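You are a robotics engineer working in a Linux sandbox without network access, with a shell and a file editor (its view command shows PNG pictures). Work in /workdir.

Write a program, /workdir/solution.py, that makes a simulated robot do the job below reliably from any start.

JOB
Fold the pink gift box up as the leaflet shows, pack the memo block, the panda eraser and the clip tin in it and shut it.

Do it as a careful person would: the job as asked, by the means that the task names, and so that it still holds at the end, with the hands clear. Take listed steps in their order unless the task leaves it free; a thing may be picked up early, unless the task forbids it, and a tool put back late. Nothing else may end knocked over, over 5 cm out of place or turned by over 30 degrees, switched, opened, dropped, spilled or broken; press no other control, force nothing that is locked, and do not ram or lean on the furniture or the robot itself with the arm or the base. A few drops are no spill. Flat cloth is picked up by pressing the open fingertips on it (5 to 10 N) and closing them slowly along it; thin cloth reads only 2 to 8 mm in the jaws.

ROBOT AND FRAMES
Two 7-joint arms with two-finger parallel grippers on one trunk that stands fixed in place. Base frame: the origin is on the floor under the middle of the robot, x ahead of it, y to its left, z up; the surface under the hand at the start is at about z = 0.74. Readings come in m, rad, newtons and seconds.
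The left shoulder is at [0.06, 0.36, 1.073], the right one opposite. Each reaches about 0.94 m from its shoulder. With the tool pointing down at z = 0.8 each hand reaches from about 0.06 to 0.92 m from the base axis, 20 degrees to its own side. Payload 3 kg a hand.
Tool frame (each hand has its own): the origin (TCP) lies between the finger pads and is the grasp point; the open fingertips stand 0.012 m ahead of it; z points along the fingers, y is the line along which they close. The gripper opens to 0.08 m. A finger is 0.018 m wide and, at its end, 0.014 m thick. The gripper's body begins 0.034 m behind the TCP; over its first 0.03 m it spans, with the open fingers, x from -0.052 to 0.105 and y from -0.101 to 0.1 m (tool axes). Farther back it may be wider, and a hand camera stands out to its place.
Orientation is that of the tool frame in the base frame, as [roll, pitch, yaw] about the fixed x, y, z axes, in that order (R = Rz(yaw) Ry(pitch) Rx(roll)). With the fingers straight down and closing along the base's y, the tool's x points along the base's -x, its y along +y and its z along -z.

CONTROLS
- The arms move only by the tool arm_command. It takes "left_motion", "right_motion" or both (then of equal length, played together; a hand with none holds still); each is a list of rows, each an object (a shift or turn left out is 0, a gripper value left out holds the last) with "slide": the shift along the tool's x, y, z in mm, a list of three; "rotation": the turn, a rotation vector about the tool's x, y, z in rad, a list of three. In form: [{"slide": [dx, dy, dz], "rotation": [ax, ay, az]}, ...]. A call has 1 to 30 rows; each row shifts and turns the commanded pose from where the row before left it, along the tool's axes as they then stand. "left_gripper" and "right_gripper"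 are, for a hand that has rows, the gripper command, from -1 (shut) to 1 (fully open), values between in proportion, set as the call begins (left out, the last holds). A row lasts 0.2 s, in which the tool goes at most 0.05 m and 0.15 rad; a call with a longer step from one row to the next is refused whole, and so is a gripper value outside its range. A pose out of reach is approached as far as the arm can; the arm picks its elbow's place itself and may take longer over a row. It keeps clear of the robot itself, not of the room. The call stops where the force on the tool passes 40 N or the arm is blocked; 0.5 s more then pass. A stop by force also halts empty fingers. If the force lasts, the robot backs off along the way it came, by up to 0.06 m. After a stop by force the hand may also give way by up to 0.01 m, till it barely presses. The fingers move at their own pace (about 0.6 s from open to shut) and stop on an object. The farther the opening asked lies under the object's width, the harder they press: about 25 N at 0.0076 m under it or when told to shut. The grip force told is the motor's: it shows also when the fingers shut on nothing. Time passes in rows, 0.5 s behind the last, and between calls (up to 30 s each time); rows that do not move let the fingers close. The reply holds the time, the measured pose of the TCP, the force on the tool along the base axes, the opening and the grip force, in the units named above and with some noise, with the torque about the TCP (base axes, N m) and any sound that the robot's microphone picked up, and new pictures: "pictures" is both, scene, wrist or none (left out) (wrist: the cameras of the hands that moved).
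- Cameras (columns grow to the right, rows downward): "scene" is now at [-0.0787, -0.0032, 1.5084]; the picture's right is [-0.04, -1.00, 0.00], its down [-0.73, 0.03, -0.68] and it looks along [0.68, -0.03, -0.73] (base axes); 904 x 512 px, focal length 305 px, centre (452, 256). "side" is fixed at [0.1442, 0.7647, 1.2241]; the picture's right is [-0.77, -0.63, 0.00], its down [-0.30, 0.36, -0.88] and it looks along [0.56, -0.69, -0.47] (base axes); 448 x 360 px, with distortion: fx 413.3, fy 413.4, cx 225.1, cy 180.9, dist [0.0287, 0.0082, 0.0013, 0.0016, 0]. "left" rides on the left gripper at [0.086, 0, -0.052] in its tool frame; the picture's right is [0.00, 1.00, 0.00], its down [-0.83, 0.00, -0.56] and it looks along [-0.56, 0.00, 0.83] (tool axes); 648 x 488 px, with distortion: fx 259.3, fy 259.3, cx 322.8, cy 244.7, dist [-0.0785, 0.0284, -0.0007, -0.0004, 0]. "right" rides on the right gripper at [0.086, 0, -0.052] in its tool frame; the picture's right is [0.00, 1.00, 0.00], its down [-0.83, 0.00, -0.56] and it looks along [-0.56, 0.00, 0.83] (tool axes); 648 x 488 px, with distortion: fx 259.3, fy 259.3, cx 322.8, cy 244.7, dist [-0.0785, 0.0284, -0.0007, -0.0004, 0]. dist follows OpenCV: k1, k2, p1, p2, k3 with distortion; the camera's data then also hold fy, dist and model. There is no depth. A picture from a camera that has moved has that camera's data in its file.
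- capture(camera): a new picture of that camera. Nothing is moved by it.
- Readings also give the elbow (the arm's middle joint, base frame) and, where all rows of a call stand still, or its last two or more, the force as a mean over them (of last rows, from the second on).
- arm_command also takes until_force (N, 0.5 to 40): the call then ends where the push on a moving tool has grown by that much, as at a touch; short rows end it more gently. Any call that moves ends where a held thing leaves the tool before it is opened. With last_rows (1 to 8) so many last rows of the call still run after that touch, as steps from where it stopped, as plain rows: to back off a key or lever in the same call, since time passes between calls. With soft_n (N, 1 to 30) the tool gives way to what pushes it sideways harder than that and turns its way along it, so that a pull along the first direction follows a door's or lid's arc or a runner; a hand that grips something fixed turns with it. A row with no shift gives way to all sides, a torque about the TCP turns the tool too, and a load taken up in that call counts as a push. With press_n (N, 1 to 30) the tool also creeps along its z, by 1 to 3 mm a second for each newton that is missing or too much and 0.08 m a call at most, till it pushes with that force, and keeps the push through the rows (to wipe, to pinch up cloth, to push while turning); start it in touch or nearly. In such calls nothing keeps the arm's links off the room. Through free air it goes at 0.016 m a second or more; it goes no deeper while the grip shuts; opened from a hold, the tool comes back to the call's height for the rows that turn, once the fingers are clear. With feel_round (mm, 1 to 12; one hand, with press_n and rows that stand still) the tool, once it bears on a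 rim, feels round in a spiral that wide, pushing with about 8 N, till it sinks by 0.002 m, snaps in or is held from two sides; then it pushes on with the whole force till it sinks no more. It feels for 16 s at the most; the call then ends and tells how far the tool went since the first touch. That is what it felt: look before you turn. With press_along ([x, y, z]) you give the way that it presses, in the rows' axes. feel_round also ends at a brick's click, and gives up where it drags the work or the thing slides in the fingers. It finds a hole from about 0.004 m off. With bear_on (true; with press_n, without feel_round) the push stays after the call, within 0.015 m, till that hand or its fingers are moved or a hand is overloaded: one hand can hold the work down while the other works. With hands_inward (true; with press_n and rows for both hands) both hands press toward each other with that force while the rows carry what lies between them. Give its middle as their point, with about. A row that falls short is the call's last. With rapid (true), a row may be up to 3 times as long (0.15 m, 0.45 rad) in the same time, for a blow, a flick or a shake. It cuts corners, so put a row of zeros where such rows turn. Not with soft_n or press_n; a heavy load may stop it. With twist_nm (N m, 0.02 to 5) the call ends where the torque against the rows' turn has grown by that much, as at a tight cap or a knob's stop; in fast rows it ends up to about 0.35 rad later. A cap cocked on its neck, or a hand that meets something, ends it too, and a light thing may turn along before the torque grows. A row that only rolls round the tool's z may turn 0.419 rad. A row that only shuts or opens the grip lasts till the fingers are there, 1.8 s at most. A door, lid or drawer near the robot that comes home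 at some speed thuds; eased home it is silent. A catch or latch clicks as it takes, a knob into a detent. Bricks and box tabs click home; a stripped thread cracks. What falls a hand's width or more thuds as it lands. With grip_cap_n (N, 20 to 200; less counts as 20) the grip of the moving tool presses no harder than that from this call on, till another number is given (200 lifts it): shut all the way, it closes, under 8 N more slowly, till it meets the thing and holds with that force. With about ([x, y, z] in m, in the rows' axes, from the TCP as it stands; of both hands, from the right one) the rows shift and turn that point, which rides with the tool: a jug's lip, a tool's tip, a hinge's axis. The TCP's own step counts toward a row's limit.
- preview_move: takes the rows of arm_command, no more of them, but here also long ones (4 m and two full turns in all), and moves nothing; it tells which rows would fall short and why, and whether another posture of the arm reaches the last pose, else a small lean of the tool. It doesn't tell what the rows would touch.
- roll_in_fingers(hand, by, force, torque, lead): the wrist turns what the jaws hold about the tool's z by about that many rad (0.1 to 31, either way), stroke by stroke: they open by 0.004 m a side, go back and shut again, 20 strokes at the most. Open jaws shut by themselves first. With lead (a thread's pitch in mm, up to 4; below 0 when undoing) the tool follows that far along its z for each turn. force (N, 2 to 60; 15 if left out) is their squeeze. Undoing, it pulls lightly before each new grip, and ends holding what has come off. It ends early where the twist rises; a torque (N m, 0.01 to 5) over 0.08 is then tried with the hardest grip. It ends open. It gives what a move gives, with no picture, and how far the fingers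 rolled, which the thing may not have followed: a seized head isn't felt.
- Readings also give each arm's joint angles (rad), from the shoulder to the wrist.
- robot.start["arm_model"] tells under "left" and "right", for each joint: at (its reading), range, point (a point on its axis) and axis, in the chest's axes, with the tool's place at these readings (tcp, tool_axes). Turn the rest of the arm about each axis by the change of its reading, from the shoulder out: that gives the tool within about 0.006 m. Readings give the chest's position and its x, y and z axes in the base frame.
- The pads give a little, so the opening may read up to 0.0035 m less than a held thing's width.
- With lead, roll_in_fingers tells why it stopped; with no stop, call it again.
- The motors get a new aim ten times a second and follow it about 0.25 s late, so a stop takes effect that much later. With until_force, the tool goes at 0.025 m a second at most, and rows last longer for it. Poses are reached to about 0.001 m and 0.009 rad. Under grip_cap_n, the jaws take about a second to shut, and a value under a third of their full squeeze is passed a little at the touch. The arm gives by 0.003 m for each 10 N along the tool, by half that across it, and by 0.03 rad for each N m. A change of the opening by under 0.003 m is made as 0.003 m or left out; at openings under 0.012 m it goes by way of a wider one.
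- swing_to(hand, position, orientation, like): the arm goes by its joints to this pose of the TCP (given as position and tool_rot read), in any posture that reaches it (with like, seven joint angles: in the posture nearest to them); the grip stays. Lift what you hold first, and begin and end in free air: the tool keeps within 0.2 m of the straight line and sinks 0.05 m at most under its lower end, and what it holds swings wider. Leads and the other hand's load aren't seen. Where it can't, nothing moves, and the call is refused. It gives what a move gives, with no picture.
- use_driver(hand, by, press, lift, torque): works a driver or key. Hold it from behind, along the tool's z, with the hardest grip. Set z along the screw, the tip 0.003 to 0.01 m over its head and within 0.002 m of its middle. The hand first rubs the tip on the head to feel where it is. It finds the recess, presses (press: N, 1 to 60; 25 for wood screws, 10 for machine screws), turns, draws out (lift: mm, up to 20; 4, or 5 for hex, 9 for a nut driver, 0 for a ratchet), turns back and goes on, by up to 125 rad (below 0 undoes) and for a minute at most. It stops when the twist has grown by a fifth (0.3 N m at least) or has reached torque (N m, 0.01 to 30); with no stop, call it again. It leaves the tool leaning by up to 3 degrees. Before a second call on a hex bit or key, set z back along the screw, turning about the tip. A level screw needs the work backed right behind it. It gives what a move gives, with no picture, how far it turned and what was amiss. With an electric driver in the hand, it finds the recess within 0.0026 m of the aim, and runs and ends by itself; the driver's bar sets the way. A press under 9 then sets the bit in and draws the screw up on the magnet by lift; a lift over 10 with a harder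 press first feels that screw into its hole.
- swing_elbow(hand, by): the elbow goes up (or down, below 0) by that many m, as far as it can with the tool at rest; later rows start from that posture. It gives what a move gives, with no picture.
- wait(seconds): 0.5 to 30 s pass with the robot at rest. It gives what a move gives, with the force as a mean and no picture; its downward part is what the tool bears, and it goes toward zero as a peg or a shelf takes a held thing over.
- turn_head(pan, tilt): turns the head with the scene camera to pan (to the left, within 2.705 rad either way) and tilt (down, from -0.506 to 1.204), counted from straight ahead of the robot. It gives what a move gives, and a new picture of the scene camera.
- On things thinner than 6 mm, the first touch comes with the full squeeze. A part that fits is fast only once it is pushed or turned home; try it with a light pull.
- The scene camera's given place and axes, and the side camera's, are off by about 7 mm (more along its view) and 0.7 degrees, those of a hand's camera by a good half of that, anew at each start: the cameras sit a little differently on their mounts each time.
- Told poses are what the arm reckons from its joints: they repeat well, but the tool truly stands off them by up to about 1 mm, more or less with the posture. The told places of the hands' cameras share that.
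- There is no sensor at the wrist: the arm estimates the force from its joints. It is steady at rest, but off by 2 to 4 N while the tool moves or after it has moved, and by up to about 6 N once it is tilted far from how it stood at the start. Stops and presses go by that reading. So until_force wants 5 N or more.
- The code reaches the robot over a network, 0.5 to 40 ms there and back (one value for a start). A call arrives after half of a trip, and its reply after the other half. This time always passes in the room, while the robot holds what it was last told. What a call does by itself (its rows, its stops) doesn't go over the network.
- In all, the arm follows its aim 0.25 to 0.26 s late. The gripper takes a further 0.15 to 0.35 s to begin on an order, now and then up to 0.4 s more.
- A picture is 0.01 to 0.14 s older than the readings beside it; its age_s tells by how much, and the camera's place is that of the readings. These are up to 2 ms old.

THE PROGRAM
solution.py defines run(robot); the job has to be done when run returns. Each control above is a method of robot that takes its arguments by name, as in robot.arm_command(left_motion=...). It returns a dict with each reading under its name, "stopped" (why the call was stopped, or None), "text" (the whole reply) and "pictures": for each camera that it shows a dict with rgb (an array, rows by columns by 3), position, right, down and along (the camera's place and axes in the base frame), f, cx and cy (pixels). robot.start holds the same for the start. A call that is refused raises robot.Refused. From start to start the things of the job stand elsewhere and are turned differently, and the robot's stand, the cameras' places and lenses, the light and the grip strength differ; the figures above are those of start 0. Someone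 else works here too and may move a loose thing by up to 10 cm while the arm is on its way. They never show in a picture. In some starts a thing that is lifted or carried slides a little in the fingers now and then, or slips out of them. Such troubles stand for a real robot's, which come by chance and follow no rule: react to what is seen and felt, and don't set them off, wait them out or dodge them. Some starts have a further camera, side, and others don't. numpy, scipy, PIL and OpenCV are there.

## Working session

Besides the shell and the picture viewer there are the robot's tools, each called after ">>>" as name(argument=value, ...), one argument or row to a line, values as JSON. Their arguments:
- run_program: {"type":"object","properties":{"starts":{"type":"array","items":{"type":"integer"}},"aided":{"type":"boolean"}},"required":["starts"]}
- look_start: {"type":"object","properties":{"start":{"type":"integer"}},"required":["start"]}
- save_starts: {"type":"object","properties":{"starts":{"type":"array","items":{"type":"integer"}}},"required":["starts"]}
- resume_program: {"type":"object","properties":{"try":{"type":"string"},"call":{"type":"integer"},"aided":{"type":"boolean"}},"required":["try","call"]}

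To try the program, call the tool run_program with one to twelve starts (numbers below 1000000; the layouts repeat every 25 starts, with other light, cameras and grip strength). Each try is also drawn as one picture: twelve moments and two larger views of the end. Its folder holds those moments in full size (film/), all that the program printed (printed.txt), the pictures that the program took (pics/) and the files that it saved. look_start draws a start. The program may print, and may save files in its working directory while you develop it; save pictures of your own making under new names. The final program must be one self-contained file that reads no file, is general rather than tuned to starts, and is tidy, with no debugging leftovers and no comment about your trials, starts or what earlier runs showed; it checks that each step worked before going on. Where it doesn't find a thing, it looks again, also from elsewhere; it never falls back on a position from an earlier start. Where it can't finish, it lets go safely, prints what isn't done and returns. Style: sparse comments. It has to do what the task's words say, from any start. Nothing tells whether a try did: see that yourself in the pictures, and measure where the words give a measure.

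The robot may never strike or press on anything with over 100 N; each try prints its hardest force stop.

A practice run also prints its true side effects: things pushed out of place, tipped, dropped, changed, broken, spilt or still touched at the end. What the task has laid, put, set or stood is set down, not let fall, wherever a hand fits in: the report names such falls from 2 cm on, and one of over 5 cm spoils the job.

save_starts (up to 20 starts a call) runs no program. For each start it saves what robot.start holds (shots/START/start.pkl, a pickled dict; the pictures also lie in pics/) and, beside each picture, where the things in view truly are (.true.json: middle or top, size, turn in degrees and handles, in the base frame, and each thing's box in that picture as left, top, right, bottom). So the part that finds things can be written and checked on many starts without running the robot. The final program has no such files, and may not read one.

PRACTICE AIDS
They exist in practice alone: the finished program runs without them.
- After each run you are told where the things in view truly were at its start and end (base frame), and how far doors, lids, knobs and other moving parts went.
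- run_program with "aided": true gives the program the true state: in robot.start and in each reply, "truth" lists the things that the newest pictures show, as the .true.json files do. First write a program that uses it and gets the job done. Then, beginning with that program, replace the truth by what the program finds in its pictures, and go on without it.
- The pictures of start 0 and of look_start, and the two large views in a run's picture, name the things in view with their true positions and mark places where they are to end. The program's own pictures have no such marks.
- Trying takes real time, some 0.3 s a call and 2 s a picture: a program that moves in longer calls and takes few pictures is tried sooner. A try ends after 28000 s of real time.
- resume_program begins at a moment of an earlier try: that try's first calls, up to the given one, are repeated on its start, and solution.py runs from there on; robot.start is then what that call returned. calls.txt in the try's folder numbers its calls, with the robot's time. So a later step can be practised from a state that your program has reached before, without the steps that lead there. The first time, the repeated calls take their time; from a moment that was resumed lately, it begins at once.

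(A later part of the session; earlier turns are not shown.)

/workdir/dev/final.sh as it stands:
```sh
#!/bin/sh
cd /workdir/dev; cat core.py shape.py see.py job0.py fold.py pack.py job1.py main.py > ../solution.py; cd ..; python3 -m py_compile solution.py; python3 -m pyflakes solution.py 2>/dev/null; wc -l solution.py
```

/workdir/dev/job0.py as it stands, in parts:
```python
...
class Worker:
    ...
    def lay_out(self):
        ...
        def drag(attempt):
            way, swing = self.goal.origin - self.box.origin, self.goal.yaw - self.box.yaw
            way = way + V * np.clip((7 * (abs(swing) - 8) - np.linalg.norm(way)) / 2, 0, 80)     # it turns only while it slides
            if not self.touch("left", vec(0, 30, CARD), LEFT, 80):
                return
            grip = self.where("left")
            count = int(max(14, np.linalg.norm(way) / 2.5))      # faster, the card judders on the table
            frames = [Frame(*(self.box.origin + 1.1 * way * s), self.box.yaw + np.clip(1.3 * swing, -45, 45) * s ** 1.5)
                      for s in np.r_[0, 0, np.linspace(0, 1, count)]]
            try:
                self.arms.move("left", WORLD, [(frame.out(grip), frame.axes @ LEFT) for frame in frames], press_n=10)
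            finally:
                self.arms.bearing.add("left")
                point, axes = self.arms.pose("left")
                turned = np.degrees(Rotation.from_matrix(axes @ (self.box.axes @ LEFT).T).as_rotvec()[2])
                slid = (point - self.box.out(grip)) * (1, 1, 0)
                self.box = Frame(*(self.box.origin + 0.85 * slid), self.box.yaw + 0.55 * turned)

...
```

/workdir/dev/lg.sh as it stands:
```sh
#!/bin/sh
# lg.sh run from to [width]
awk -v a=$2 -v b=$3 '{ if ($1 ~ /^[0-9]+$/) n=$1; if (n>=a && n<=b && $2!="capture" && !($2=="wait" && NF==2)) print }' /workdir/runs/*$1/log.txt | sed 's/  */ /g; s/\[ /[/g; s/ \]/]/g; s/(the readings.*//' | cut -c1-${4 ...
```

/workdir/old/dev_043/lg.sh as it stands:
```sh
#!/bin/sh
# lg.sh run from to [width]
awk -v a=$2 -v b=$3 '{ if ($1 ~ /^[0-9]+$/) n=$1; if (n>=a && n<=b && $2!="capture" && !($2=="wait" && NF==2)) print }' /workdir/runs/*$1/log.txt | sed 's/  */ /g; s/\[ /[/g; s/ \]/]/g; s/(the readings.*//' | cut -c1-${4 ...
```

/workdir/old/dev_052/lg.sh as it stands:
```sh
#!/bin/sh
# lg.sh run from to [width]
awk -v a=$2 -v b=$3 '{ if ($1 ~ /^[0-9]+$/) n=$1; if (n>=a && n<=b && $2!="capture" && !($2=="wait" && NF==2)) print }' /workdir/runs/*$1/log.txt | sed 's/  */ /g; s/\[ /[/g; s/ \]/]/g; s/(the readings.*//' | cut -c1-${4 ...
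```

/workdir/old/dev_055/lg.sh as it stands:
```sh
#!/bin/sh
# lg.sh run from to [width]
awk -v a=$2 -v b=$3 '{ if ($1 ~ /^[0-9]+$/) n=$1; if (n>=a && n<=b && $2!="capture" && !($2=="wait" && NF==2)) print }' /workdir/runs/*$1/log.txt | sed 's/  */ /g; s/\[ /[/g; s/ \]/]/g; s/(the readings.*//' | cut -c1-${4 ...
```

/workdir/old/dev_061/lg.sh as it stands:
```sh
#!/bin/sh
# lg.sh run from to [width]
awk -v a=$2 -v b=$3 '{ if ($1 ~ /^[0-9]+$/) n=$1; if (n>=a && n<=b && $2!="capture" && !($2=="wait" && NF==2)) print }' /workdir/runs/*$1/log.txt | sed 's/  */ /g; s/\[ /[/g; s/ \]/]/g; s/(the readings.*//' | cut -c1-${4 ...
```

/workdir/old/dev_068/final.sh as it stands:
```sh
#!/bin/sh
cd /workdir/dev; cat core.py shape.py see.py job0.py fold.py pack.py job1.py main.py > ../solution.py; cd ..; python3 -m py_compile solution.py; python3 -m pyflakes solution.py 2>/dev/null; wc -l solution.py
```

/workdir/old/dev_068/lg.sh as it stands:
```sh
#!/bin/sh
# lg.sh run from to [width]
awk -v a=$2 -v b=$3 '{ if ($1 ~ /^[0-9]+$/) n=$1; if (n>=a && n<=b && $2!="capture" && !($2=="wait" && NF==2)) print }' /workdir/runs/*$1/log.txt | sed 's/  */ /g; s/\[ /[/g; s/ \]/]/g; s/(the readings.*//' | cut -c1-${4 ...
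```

>>> resume_program(
  try="069_start111",
  call=38,
  aided=true,
)

```text
start 111: the program ran to its end; ended at 285 s after 130 calls; force stops 0; side effects: gift inner is still touched; picture: runs/071_start111/film.png
truly, at the start (base frame, m): pink gift box middle [0.497, 0.073, 0.741], turned -23.0 degrees; memo block middle [0.553, -0.297, 0.753], turned 63.0 degrees; pink gift box inside top [0.498, 0.075, 0.743], turned -23.0 degrees; panda eraser middle [0.484, -0.257, 0.752], turned 54.0 degrees; clip tin middle [0.629, -0.341, 0.753], turned 60.0 degrees; pink gift box left side middle [0.39, 0.118, 0.741], turned to 0.0 degrees (shut 90.0, open 0.0); pink gift box left front ear middle [0.349, 0.019, 0.741], turned to -0.0 degrees (shut 90.0, open 0.0); pink gift box front wall middle [0.456, -0.025, 0.741], turned to -0.0 degrees (shut 90.0, open 0.0); blue present tray middle [0.56, -0.301, 0.746], turned -30.0 degrees; pink gift box wall top middle [0.445, -0.051, 0.741], turned to -0.0 degrees (shut 90.0, open 0.0); pink gift box inner wall middle [0.434, -0.076, 0.741], turned to 0.0 degrees (shut 90.0, open 0.0); pink gift box left back ear middle [0.432, 0.216, 0.741], turned to 0.0 degrees (shut 90.0, open 0.0); pink gift box back wall middle [0.539, 0.171, 0.741], turned to -0.0 degrees (shut 90.0, open 0.0); pink gift box right side middle [0.604, 0.028, 0.741], turned to 0.0 degrees (shut 90.0, open 0.0); pink gift box right front ear middle [0.562, -0.071, 0.741], turned to -0.0 degrees (shut 90.0, open 0.0); pink gift box right back ear middle [0.645, 0.125, 0.741], turned to 0.0 degrees (shut 90.0, open 0.0)
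truly, at the end (base frame, m): pink gift box middle [0.564, 0.184, 0.742], turned -3.0 degrees; memo block middle [0.553, -0.297, 0.753], turned 63.0 degrees; pink gift box inside top [0.564, 0.185, 0.743], turned -3.0 degrees; panda eraser middle [0.484, -0.257, 0.752], turned 54.0 degrees; clip tin middle [0.629, -0.341, 0.753], turned 60.0 degrees; pink gift box inner wall middle [0.556, 0.022, 0.741], turned to 0.3 degrees (shut 90.0, open 0.0); pink gift box wall top middle [0.557, 0.05, 0.741], turned to -0.3 degrees (shut 90.0, open 0.0); pink gift box front wall middle [0.559, 0.077, 0.741], turned to -0.0 degrees (shut 90.0, open 0.0); pink gift box right front ear middle [0.656, 0.072, 0.766], turned to -6.7 degrees (shut 90.0, open 0.0); pink gift box left front ear middle [0.46, 0.081, 0.766], turned to -10.0 degrees (shut 90.0, open 0.0); pink gift box right side middle [0.657, 0.179, 0.766], turned to 84.6 degrees (shut 90.0, open 0.0); pink gift box left side middle [0.471, 0.188, 0.766], turned to 85.8 degrees (shut 90.0, open 0.0); pink gift box left back ear middle [0.471, 0.294, 0.766], turned to -10.3 degrees (shut 90.0, open 0.0); pink gift box back wall middle [0.569, 0.29, 0.742], turned to 0.0 degrees (shut 90.0, open 0.0); pink gift box right back ear middle [0.666, 0.284, 0.766], turned to -7.0 degrees (shut 90.0, open 0.0); pink gift box lid middle [0.574, 0.391, 0.742], turned to -0.0 degrees (shut 90.0, open 0.0)
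truly, parts that move: pink gift box left side turns from 90 (shut) to 0 (open) degrees: 0 at the start, 0 to 147.6 on the way, 85.8 at the end; pink gift box left front ear turns from 90 (shut) to 0 (open) degrees: -0 at the start, -26.8 to 0.9 on the way, -10 at the end; pink gift box front wall turns from 90 (shut) to 0 (open) degrees: -0 at the start, -1.8 to 1.7 on the way, -0 at the end; pink gift box wall top turns from 90 (shut) to 0 (open) degrees: -0 at the start, -0.3 to 1.6 on the way, -0.3 at the end; pink gift box inner wall turns from 90 (shut) to 0 (open) degrees: 0 at the start, 0 to 2.3 on the way, 0.3 at the end; pink gift box left back ear turns from 90 (shut) to 0 (open) degrees: 0 at the start, -27.2 to 0.1 on the way, -10.3 at the end; pink gift box back wall turns from 90 (shut) to 0 (open) degrees: -0 at the start, -1.4 to 0.1 on the way, 0 at the end; pink gift box right side turns from 90 (shut) to 0 (open) degrees: 0 at the start, 0 to 145.7 on the way, 84.6 at the end
all done t=285
```

```bash
cd /workdir; for r in 070_start117 071_start111; do echo == $r; sh dev/lg.sh $r 40 200 140 | grep -E "FIT|l \[-1[2-6][0-9]" | cut -c1-140; done
```

```text
== 070_start117
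FIT v1 left good 150 0.76 at [596.7 175.1] 5.2 doubt [0.1 0.2 0.1] err [-0.2 -0.5] -0.1 
47 l [-161.7 55.9 27.5] F [-2 0 0] w1 |o26 [0 1 1] -0 
48 l [-162.4 55.6 17.6] F [-2 0 1] w1 |o26 [0 1 1] -0 
49 l [-162.1 55.6 12.1] e[-1.1 0.6 4.4] F [-1 -1 -1] w1 |o26 [0 1 1] -0 TOUCH
50 l [-161.5 55.3 13.1] F [-2 0 -2] w1 |o25 [0 1 1] -0 
51 l [-160.7 54.9 12.5] F [-1 -1 -2] w1 |o26 [0 1 1] -0 
52 l [-154. 55.5 13.] e[-8. 0.5 0.4] F [-3 0 1] w1 |o25 [1 1 1] -0 TOUCH
53 l [-151.9 55.2 12.3] e[-2.9 0.2 -0.2] F [-10 2 6] w0 |o23 [2 1 1] -0 
54 l [-151.3 55.5 12.5] e[-2.9 0.5 -0.4] F [-9 1 4] w0 |o23 [2 1 1] -0 
55 l [-149.7 55.5 23.6] e[-3.4 0.5 -2.6] F [-9 2 -2] w0 |o23 [3 1 3] -0 1 fw=1 ls=11 rfe=1 bw=-1 
56 l [-144.3 55.8 35.9] e[-4. 0.8 -3.1] F [-9 3 -1] w0 |o23 [4 1 3] -1 1 fw=2 ls=24 lfe=1 
57 l [-130.8 54.4 49.4] F [-2 0 0] w1 |o25 [4 1 1] -1 fw=1 ls=16 bw=-0 
59 l [-162.5 54.9 37.8] F [0 -1 0] w1 |o25 [4 1 1] -1 
FIT v2 left good 186 0.92 at [600.7 175.8] 3.9 doubt [0.2 0.2 0.1] err [-0.4 -0.3] -0.2 
FIT v3 left good 184 0.94 at [544.4 179.1] 0.3 doubt [0.2 0.2 0.1] err [-0.3 -0.3] -0.1 
FIT v4 left good 155 0.78 at [545.5 180.] 0.3 doubt [0.2 0.3 0.1] err [-0.2 -0.4] -0.0 
FIT v5 left good 179 0.93 at [545.2 181.8] 1.4 doubt [0.2 0.3 0.1] err [0.1 0.1] 0.0 far=19(24.3) near=19(16.5)
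FIT v6 left good 176 0.89 at [592.2 180.8] -0.1 doubt [0.3 0.2 0.1] err [0.3 -0.5] -0.1 
FIT v7 left good 181 0.91 at [592.5 181.2] -0.1 doubt [0.3 0.2 0.1] err [0.1 -0.4] 0.2 far=85(84.7) near=16(16.5)
129 l [-159.3 -7.1 20.] F [-1 -2 1] w0 |o26 [0 1 1] 0 
133 l [-126. -7.4 54.5] e[1. -0.4 1.7] F [0 1 1] w0 |o25 [5 0 2] -1 ls=86 lfe=-10 lbe=-10 
FIT v8 left good 173 0.88 at [598.5 180.4] -1.0 doubt [0.3 0.2 0.1] err [0.1 -1.] 0.0 far=85(84.6) near=86(85.8)
== 071_start111
FIT v1 left good 142 0.74 at [545.7 171.6] -9.3 doubt [0.1 0.2 0.1] err [-0.1 -1.6] 0.0 
48 l [-161. 55.5 28.6] F [0 0 1] w0/20N |o26 [0 1 1] 0 
49 l [-160.4 55.8 18.1] F [1 0 1] w0/20N |o25 [0 1 1] 0 
50 l [-160.9 55.7 12.5] e[0.1 0.7 4.8] F [1 1 0] w0/20N |o24 [0 1 1] 0 TOUCH
51 l [-160.6 55.2 12.9] F [1 1 0] w0/20N |o24 [0 1 1] 0 
52 l [-160.6 55.3 12.9] F [1 1 0] w0/20N |o24 [0 1 1] 0 
53 l [-153.5 55.1 13.2] e[-7.5 0.1 0.2] F [-1 1 1] w0/20N |o24 [1 2 1] 0 TOUCH
54 l [-151.2 56.1 12.4] e[-2.6 1.1 -0.5] F [-8 3 4] w0/20N |o23 [2 2 1] -1 
55 l [-151. 56.2 12.4] e[-2.9 1.2 -0.9] F [-7 2 1] w0/20N |o23 [2 2 1] -1 
56 l [-148.6 55.9 24.] e[-2.6 0.9 -2.6] F [-6 3 -4] w0/20N |o23 [3 2 2] -1 1 fw=1 ls=11 rfe=1 bw=-1 
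57 l [-142.7 56.4 37.] e[-2.7 1.4 -2.4] F [-8 4 -1] w0/21N |o23 [5 2 3] -1 1 fw=2 ls=26 rfe=1 lfe=1 
58 l [-130. 55.3 49.3] F [-1 2 -1] w0/20N |o25 [5 2 1] -1 ls=12 bw=-0 
60 l [-161.8 55.2 37.5] F [2 1 0] w0/21N |o25 [5 2 1] -1 
FIT v2 left good 176 0.89 at [550. 171.6] -10.2 doubt [0.2 0.2 0.1] err [0. -1.4] -0.1 
FIT v3 left good 164 0.84 at [497.7 176.1] -5.8 doubt [0.2 0.2 0.1] err [-0.2 -1.2] -0.1 
FIT v4 left good 156 0.80 at [484.9 177.3] -3.4 doubt [0.2 0.2 0.1] err [-0. -1.3] 0.1 
FIT v5 left good 142 0.73 at [485.2 177.8] -3.3 doubt [0.2 0.2 0.1] err [-0.2 -1.6] -0.0 
FIT v6 left good 172 0.91 at [484.6 178.8] -2.5 doubt [0.3 0.3 0.1] err [0.3 -0.8] 0.0 far=20(24.5) near=14(12.5)
FIT v7 left good 157 0.79 at [552. 182.4] 0.3 doubt [0.3 0.4 0.1] err [0.5 -1.2] 0.0 
FIT v8 left good 156 0.78 at [551.9 182.9] 0.3 doubt [0.3 0.3 0.1] err [0.3 -1.1] 0.1 far=84(84.7) near=11(12.5)
FIT v9 left good 157 0.78 at [551.9 182.9] 0.3 doubt [0.3 0.3 0.1] err [0.4 -1.] 0.1 far=84(84.7) near=12(12.5)
FIT v10 left good 156 0.78 at [551.9 182.9] 0.3 doubt [0.3 0.3 0.1] err [0.4 -1.1] 0.1 far=84(84.7) near=12(12.5)
145 l [-161.3 54.1 30.1] e[-0.3 -0.9 2.4] F [-1 1 0] w0/21N |o24 [0 1 2] -0 
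146 l [-161.9 55.3 27.5] F [-1 0 0] w0/21N |o24 [0 1 2] -0 
147 l [-161.7 55.1 17.1] F [1 -1 2] w0/20N |o24 [0 1 2] -0 
148 l [-161. 54.9 15.2] F [0 0 2] w0/20N |o24 [0 1 2] -0 
149 l [-161.5 54.9 14.4] F [0 0 2] w0/21N |o24 [0 1 2] -0 
150 l [-151.1 56.3 14.1] e[-5.1 1.3 -0.5] F [-2 0 1] w0/21N |o23 [2 1 1] -0 TOUCH
151 l [-148.1 55. 14.] e[-2. -0. -0.5] F [-5 2 1] w0/20N |o24 [3 1 1] -1 ls=11 
152 l [-147.2 55.3 13.8] e[-3.1 0.3 -1.1] F [-7 3 2] w0/20N |o24 [4 1 2] -1 
153 l [-144.1 55.2 27.1] e[-2.1 0.2 -1.1] F [-5 2 -2] w0/20N |o23 [4 1 3] -1 1 ls=25 bw=-1 
154 l [-139. 54.6 39.5] e[-3. -0.4 -1.5] F [-5 4 -2] w0/20N |o24 [5 1 7] -1 2 iw=1 wt=1 ls=34 
155 l [-129.7 54.6 50.2] e[-3.1 -0.4 -1.4] F [-6 3 -1] w0/20N |o23 [7 1 8] -1 3 ls=47 
157 l [-162.1 54. 38.5] F [1 1 0] w0/20N |o24 [7 1 2] -1 iw=0 wt=-0 ls=22 
FIT v11 left good 146 0.76 at [558.6 182.8] -1.4 doubt [0.3 0.3 0.1] err [-0.2 -1.6] -0.0 far=84(84.6) near=18(22.1)
161 l [-160.5 -8.2 18.9] F [0 2 0] w0/19N |o23 [0 1 2] 0 
165 l [-127.9 -7.7 53.3] F [1 0 0] w0/19N |o25 [5 1 1] -2 ls=86 lfe=-10 lbe=-10 
FIT v12 left good 161 0.80 at [563.7 182.1] -2.7 doubt [0.3 0.2 0.1] err [0. -1.4] 0.1 far=85(84.6) near=86(85.8)
```

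```bash
cd /workdir; cat dev/see.py
```

```text
def sample(image, pixels):
    flat = pixels.reshape(-1, 2)
    return map_coordinates(image, [flat[:, 1], flat[:, 0]], order=1, mode="nearest").reshape(pixels.shape[:-1])


PINK = np.float32([1, -1.7, 0.7])       # weights of the log colours; blind to warm or cool light


class View:
    """A picture with its camera. A mount is the camera's error: a shift (mm) and a turn (degrees) in its axes."""

    def __init__(self, camera, picture, mount):
        self.camera, self.picture, self.mount = camera, picture, mount
        rgb = cv2.GaussianBlur(picture["rgb"].astype(np.float32), (0, 0), 0.7) + 4
        self.size = vec(*rgb.shape[1::-1])
        if camera in HANDS:
            self.size[1] = picture["cy"] + 0.32 * picture["f"]      # the fingers begin here
        pinkness = np.log(rgb) @ PINK
        cloth = (rgb[..., 1] >= np.percentile(rgb[..., 1], 60)) & (rgb.max(2) < 254)
        cloth &= pinkness <= np.percentile(pinkness[cloth], 30) + 0.12
        rgb /= np.median(rgb[cloth], axis=0)
        red, green, blue = np.moveaxis(rgb, 2, 0)
        self.warm, self.cool, self.light = np.log(red / green), np.log(blue / green), np.log(green)
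        self.redness, self.pinkness = red - green, np.log(rgb) @ PINK - 0.17

    def moved(self, mounts):
        other = copy.copy(self)
        other.mount = mounts.get(self.camera, self.mount)
        return other

    def pose(self, mount=None):
        mount = self.mount if mount is None else mount
        axes = np.array([self.picture[key] for key in ("right", "down", "along")], float).T
        return 1000 * vec(*self.picture["position"]) + axes @ mount[:3], axes @ turn(mount[3:], 1)

    def project(self, points, mount=None):
        position, axes = self.pose(mount)
        local = (points - position) @ axes
        x, y = np.clip(local[..., :2] / np.maximum(local[..., 2:], 1e-6), -3, 3).T
        k1, k2, p1, p2, k3 = self.picture.get("dist", np.zeros(5))
        r2 = x * x + y * y
        radial = 1 + r2 * (k1 + r2 * (k2 + r2 * k3))
        x, y = (x * radial + 2 * p1 * x * y + p2 * (r2 + 2 * x * x), y * radial + p1 * (r2 + 2 * y * y) + 2 * p2 * x * y)
        f = self.picture["f"]
        return np.array([f * x + self.picture["cx"] - 0.5, self.picture.get("fy", f) * y + self.picture["cy"] - 0.5]).T

    def inside(self, pixels, margin=0):
        return ((pixels >= margin) & (pixels <= self.size - 1 - margin)).all(-1)

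    def plan(self, image, xs, ys, z):
        """The image laid out on a level plane (rows along x), and where the camera sees that plane."""
        grid = np.stack([*np.meshgrid(xs, ys, indexing="ij"), np.full((len(xs), len(ys)), z)], -1)
        pixels = self.project(grid).astype(np.float32)
        flat = cv2.remap(image.astype(np.float32), pixels[..., 0], pixels[..., 1], cv2.INTER_LINEAR)
        return flat, self.inside(pixels)

    def shadow(self, points, z):
        """Where the camera's rays through the points meet a level plane."""
        position = self.pose()[0]
        return position + (points - position) * (z - position[2]) / (points[:, 2:] - position[2])

    def outline(self, box, angles, reach, among=True):
        """Pairs the model's edges that show with the nearest step from pink to not pink."""
        places = folded(angles)
        eyes = {name: rot.T @ (box.into(self.pose()[0]) - shift) for name, (rot, shift) in places.items()}
        eye = np.array([eyes[name] for name in EDGE_NAMES])
        points = EDGE_POINTS + CARD * UP * (eye[:, 2:] > 0)
        ray = (eye - points) / np.linalg.norm(eye - points, axis=1, keepdims=True)

        def seen(points):
            return self.project(placed(box, places, EDGE_NAMES, points))

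        def met(points, beyond):
            """Whether the ray through each point meets another panel, up to so many times the point's distance."""
            spots, meets = placed(Frame(0, 0, 0, 0), places, EDGE_NAMES, points), np.zeros(len(points), bool)
            for name, (rot, shift) in places.items():
                way = (spots - shift) @ rot - eyes[name]
                part = (CARD / 2 - eyes[name][2]) / (way[:, 2] + 1e-9)
                meets |= (part > 0) & (part < beyond) & (EDGE_NAMES != name) & within(
                    PANELS[name][3], eyes[name] + way * part[:, None])
            return meets

        pixels = seen(points)
        normal = (seen(points + EDGE_WAYS) - pixels) @ vec((0, 1), (-1, 0))
        normal /= np.linalg.norm(normal, axis=1, keepdims=True) + 1e-9
        normal *= np.sign(np.sum(normal * (pixels - seen(points - 5 * EDGE_OUTS)), 1, keepdims=True))
        wide = np.sum(normal * (pixels - seen(points - 25 * EDGE_OUTS)), 1) > 4
        free = ~met(points + 2.5 * EDGE_OUTS, 9) & ~met(points + 7 * EDGE_OUTS, 9) & (EDGE_CUTS | (EDGE_NAMES != "base"))
        cut = EDGE_CUTS & (np.sum(ray * EDGE_OUTS, 1) > 0.55)
        keep = np.flatnonzero(among & (free | cut) & wide & ~met(points - 3 * EDGE_OUTS, 0.99) & self.inside(pixels, 6))
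        steps = np.arange(-reach - 3, reach + 3.1, 0.5)
        lines = pixels[keep, None] + normal[keep, None] * steps[:, None]
        redness, pink = sample(self.redness, lines), sample(self.pinkness, lines)
        fall = redness[:, 4:-8] - redness[:, 8:-4]
        fall = fall * (pink[:, :-12] > 0) * (np.minimum(pink[:, 12:], pink[:, 9:-3]) < 0.03)
        best = np.argmax(fall * (1 - 0.4 * np.abs(steps[6:-6]) / reach), 1)
        near = np.abs(np.arange(fall.shape[1]) - best[:, None]) <= 3
        weight = np.maximum(fall - 0.5 * fall[np.arange(len(best)), best][:, None], 0) * near
        offset = (weight * steps[6:-6]).sum(1) / (weight.sum(1) + 1e-9)
        found = fall.max(1, initial=0) > 0.035
        use = keep[found]
        return EDGE_NAMES[use], points[use], normal[use], pixels[use] + normal[use] * offset[found, None], len(keep)


class Fit:
    """The box's place, and the angles and mounts left free, that lay its outline on the pictures."""

    def __init__(self, views, box, angles, loose=None, calibrate=(), reaches=(14, 8, 4, 3)):
        loose = loose or {}
        mounts = {view.camera: view.mount for view in views if view.camera in calibrate}
        start = np.r_[box.origin[:2], box.yaw, [angles.get(name, 0) for name in loose], *mounts.values()]
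        spread = np.r_[60, 60, 20, list(loose.values()), [4, 4, 4, 0.4, 0.4, 0.4] * len(mounts)]

        def unpack(x):
            own = x[3 + len(loose):].reshape(-1, 6)
            return Frame(x[0], x[1], TABLE, x[2]), {**angles, **dict(zip(loose, x[3:]))}, dict(zip(mounts, own))

        def misses(x):
            frame, bends, own = unpack(x)
            places = folded(bends)
            return np.concatenate([
                np.sum(normal * (view.project(placed(frame, places, names, points), own.get(view.camera)) - goal), 1)
                for view, (names, points, normal, goal, _) in zip(views, pairs)])

        x = start.copy()
        for reach in reaches:
            self.box, self.angles, self.mounts = unpack(x)
            pairs = [view.moved(self.mounts).outline(self.box, self.angles, reach) for view in views]
            miss = misses(x)
            slopes = np.array([(misses(x + 0.05 * e) - miss) / 0.05 for e in np.eye(len(x))]).T
            change = np.zeros(len(x))
            for scale in (reach / 2, reach / 3, reach / 4, reach / 5):
                weight = 1 / (1 + ((miss + slopes @ change) / scale) ** 2) ** 2
                stiffness = slopes.T * weight @ slopes + np.diag(spread ** -2.0)
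                change = np.linalg.solve(stiffness, (start - x) / spread ** 2 - slopes.T * weight @ miss)
            x += change
        self.box, self.angles, self.mounts = unpack(x)
        self.pairs, self.miss = pairs, misses(x)
        self.doubt = np.sqrt(np.diag(np.linalg.inv(stiffness)))
        self.matched = np.sum(np.abs(self.miss) < 1.5)
        self.share = self.matched / max(1, sum(pair[4] for pair in pairs))
        self.good = self.matched >= 30 and self.share >= 0.45 and self.doubt[:2].max() < 1.8


def family(name):
    return [name] + [kin for child, panel in PANELS.items() if panel[0] == name for kin in family(child)]


def measure(view, box, angles, ranges):
    """Fits the box to a view, trying each of the named panels over its whole range."""
    def support(name, angle):
        trial = {**angles, name: angle}
        names, points, normal, goal, count = view.outline(box, trial, 2, np.isin(EDGE_NAMES, family(name)))
        return len(names) - 0.4 * count - 0.03 * abs(angle - angles.get(name, 0))

    loose = {name: 5 for name, panel in PANELS.items() if name in angles or name in ranges or panel[0] in angles}
    fit = Fit([view], box, angles, loose)
    box, angles = fit.box, dict(fit.angles)
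    for name, (low, high) in ranges.items():
        angles[name] = max([angles[name], *range(low, high + 1, 3)], key=lambda angle: support(name, angle))
    return Fit([view], box, angles, loose, reaches=(6, 4, 3))


def match(views, evidence, shape, around, span, cell, yaws, z, ring=20):
    """Slides and turns a shape over a level plane. Returns how well it covers the evidence (at most 1), and where.

    evidence(view) is an image from -1 to 1; shape(yaw) gives convex outlines about the origin."""
    half = int((max(np.abs(part).max() for part in shape(0)) * 1.45 + ring) / cell)
    xs, ys = (middle + cell * np.arange(-half - span // cell, half + span // cell + 1) for middle in around[:2])
    plan = np.zeros((len(xs), len(ys)), np.float32)
    for view in reversed(views):
        flat, seen = view.plan(evidence(view), xs, ys, z)
        plan[seen] = flat[seen]
    disc = cv2.getStructuringElement(cv2.MORPH_ELLIPSE, (2 * int(ring / cell) + 1,) * 2)
    best = (-1, None)
    for yaw in yaws:
        mask = np.zeros((2 * half + 1,) * 2, np.uint8)
        for part in shape(yaw):
            cv2.fillConvexPoly(mask, cv2.convexHull(np.round(8 * (part[:, 1::-1] / cell + half)).astype(np.int32)), 1, shift=3)
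        border = cv2.dilate(mask, disc) - mask
        pattern = (mask / mask.sum() - border / border.sum()) / 2
        _, score, _, (j, i) = cv2.minMaxLoc(cv2.matchTemplate(plan, pattern.astype(np.float32), cv2.TM_CCORR))
        if score > best[0]:
            best = score, Frame(xs[i + half], ys[j + half], TABLE, yaw)
    return best


def soft(image, width=0.08):
    return np.clip(image / width, -1, 1)


def block(length, width, height=0):
    return np.array([(x * length / 2, y * width / 2, z * height / 2) for x in (-1, 1) for y in (-1, 1) for z in (-1, 1)])


def search_box(views, near, angles, span, swing):
    def shape(yaw):
        parts = [(np.c_[vec(*PANELS[name][3]), np.full(len(PANELS[name][3]), CARD)] @ rot.T + shift) @ rz(yaw).T
                 for name, (rot, shift) in folded(angles).items()]
        return [views[0].shadow(near.origin + part, TABLE + CARD) - near.origin for part in parts]

    return match(views, lambda view: soft(view.pinkness), shape, near.origin, span, 5,
                 near.yaw + np.arange(-swing, swing + 1, 3), TABLE + CARD)


def search_tray(views, around, span):
    return match(views, lambda view: soft(np.minimum(view.cool - view.warm - 0.2, -view.light - 0.2)),
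                 lambda yaw: [block(*TRAY) @ rz(yaw).T], around, span, 4, range(-90, 90, 3), TABLE + 9)


def search_edge(view, box):
    """The x of the table's front edge, where the bright cloth ends, or None."""
    xs, ys = np.arange(250, box.origin[0] + 20, 2.0), box.origin[1] + np.arange(-450, 400, 4.0)
    (light, seen), pinkness = view.plan(view.light, xs, ys, TABLE), view.plan(view.pinkness, xs, ys, TABLE)[0]
    bare = seen & (pinkness < 0)
    votes = (bare[6:] & bare[:-6] & (light[6:] > -0.4) & (light[6:] - light[:-6] > 0.15)).sum(1)
    if votes.max(initial=0) < 20:
        return None
    last = np.flatnonzero(votes >= 0.7 * votes.max())[-1]
    return xs[last + 1]


def yellow(view):
    return np.minimum(-view.cool - 0.28, 0.25 - np.abs(view.warm))


def teal(view):
    return -view.warm - np.abs(view.cool) - 0.17


def white(view):
    """White that is brighter than its surroundings, as a thing on the cloth is within its own shadow."""
    around = cv2.GaussianBlur(view.light, (0, 0), 3000 / (view.pose()[0][2] - TABLE))
    return np.minimum(np.minimum(view.light - around - 0.02, view.light + 0.9), 0.24 - np.hypot(view.warm, view.cool))


# The corners of what shows in its colour, the turn that leaves it the same, the score that counts as found,
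# and its place and turn in the box.
Item = namedtuple("Item", "corners period colour enough place")
DISC = np.array([(24.5 * cosd(a), 24.5 * sind(a), z) for a in range(0, 360, 15) for z in (-9, 9)])
ITEMS = {
    "memo block": Item(block(50, 50, 18), 90, yellow, 0.6, (36, 16, 0)),
    "clip tin": Item(DISC, 1, teal, 0.5, (-36, 16, 0)),
    "panda eraser": Item(block(50, 28) + 8 * UP, 180, white, 0.6, (0, -35, 90)),
}


def search_item(view, item, around, span, floor):
    """How well the item's best place fits, and that place."""
    gaps = 9 if view.pose()[0][2] < TABLE + 200 else 5
    image = cv2.morphologyEx(soft(item.colour(view)), cv2.MORPH_CLOSE, np.ones((gaps, gaps), np.uint8))
    z, found = floor + 9, Frame(around[0], around[1], TABLE, 0)

    def shape(yaw):
        middle = vec(*found.origin[:2], z)
        return [view.shadow(middle + item.corners @ rz(yaw).T, z) - middle]

    for reach, cell, step in ((span, 2.5, 10), (10, 1, 5), (4, 0.5, 1)):
        yaws = np.arange(0, item.period, step) if step > 1 else found.yaw + np.arange(-4, 5)
        score, found = match([view], lambda _: image, shape, found.origin, reach, cell, yaws, z, ring=7)
    return score, found
```

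```bash
cd /workdir; sed -i 's/# faster, the card judders on the table/# slowly, so that it slides evenly/' dev/job0.py; sh dev/final.sh; cp solution.py old/final_072.py; cp -r dev old/dev_072; grep -nE "open\(|pickle|truth|print\(" solution.py; grep -n "#" solution.py | cut -c1-170; awk 'length>130' solution.py | wc -l
```

```text
1406 solution.py
1404:            print(f"Stopped: {trouble}. Not done: {', '.join(name for name, _ in steps[done:])}.")
1406:    print("The box is folded, packed and shut.")
13:TIP = 11.7                      # fingertips ahead of the TCP; all lengths are in mm
14:FINGER = (8.7, 13.5)            # a fingertip's half width and its thickness
46:ALONG = np.diag([-1.0, 1.0, -1.0])      # fingers down, closing along y
47:ACROSS = {"left": rz(-90) @ ALONG, "right": rz(90) @ ALONG}     # closing along x, camera outward
153:            if "held thing" in why and not carrying:        # card that springs off the fingers
181:# The blank, in the box's frame: u away from the robot, v toward the lid, origin under the base's middle.
182:SIDE, END, WALL = 91.5, 81.6, 49.0      # the base's half sizes and the walls' height
183:EAR, ROLL, FRONT = 78.2, 6.8, 102.0     # the ears' creases; the wall top; front wall to inner wall's edge
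277:PINK = np.float32([1, -1.7, 0.7])       # weights of the log colours; blind to warm or cool light
288:            self.size[1] = picture["cy"] + 0.32 * picture["f"]      # the fingers begin here
508:# The corners of what shows in its colour, the turn that leaves it the same, the score that counts as found,
509:# and its place and turn in the box.
543:NEAREST = 552                           # the least x of the box that leaves both arms room
545:SHOULDER, REACH = vec(60, -360), 780    # the right shoulder, and how far that hand reaches upright
732:            way = way + V * np.clip((7 * (abs(swing) - 8) - np.linalg.norm(way)) / 2, 0, 80)     # it turns only while it slides
736:            count = int(max(14, np.linalg.norm(way) / 2.5))      # slowly, so that it slides evenly
848:        dip = 0.4 if out[0] < 0 else -0.7       # a push away from the robot bends the arm down by itself
915:        if front > 80 and inner > 80:       # rolled in, with the tabs beside their slots
926:        else:       # the walls are curled enough to be taken straight from behind
956:        self.go(hand, (point + aside, axes), (point - aside / 5, axes), step=5)      # the lid rises as the jaws bend the flap
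1013:            self.go("left", *[astride(lid) for lid in (84, 77, 70)], step=3)        # the flap has stayed outside
1020:    CARRY = WALL + 36       # the TCP's height with an item in the hand
0
```

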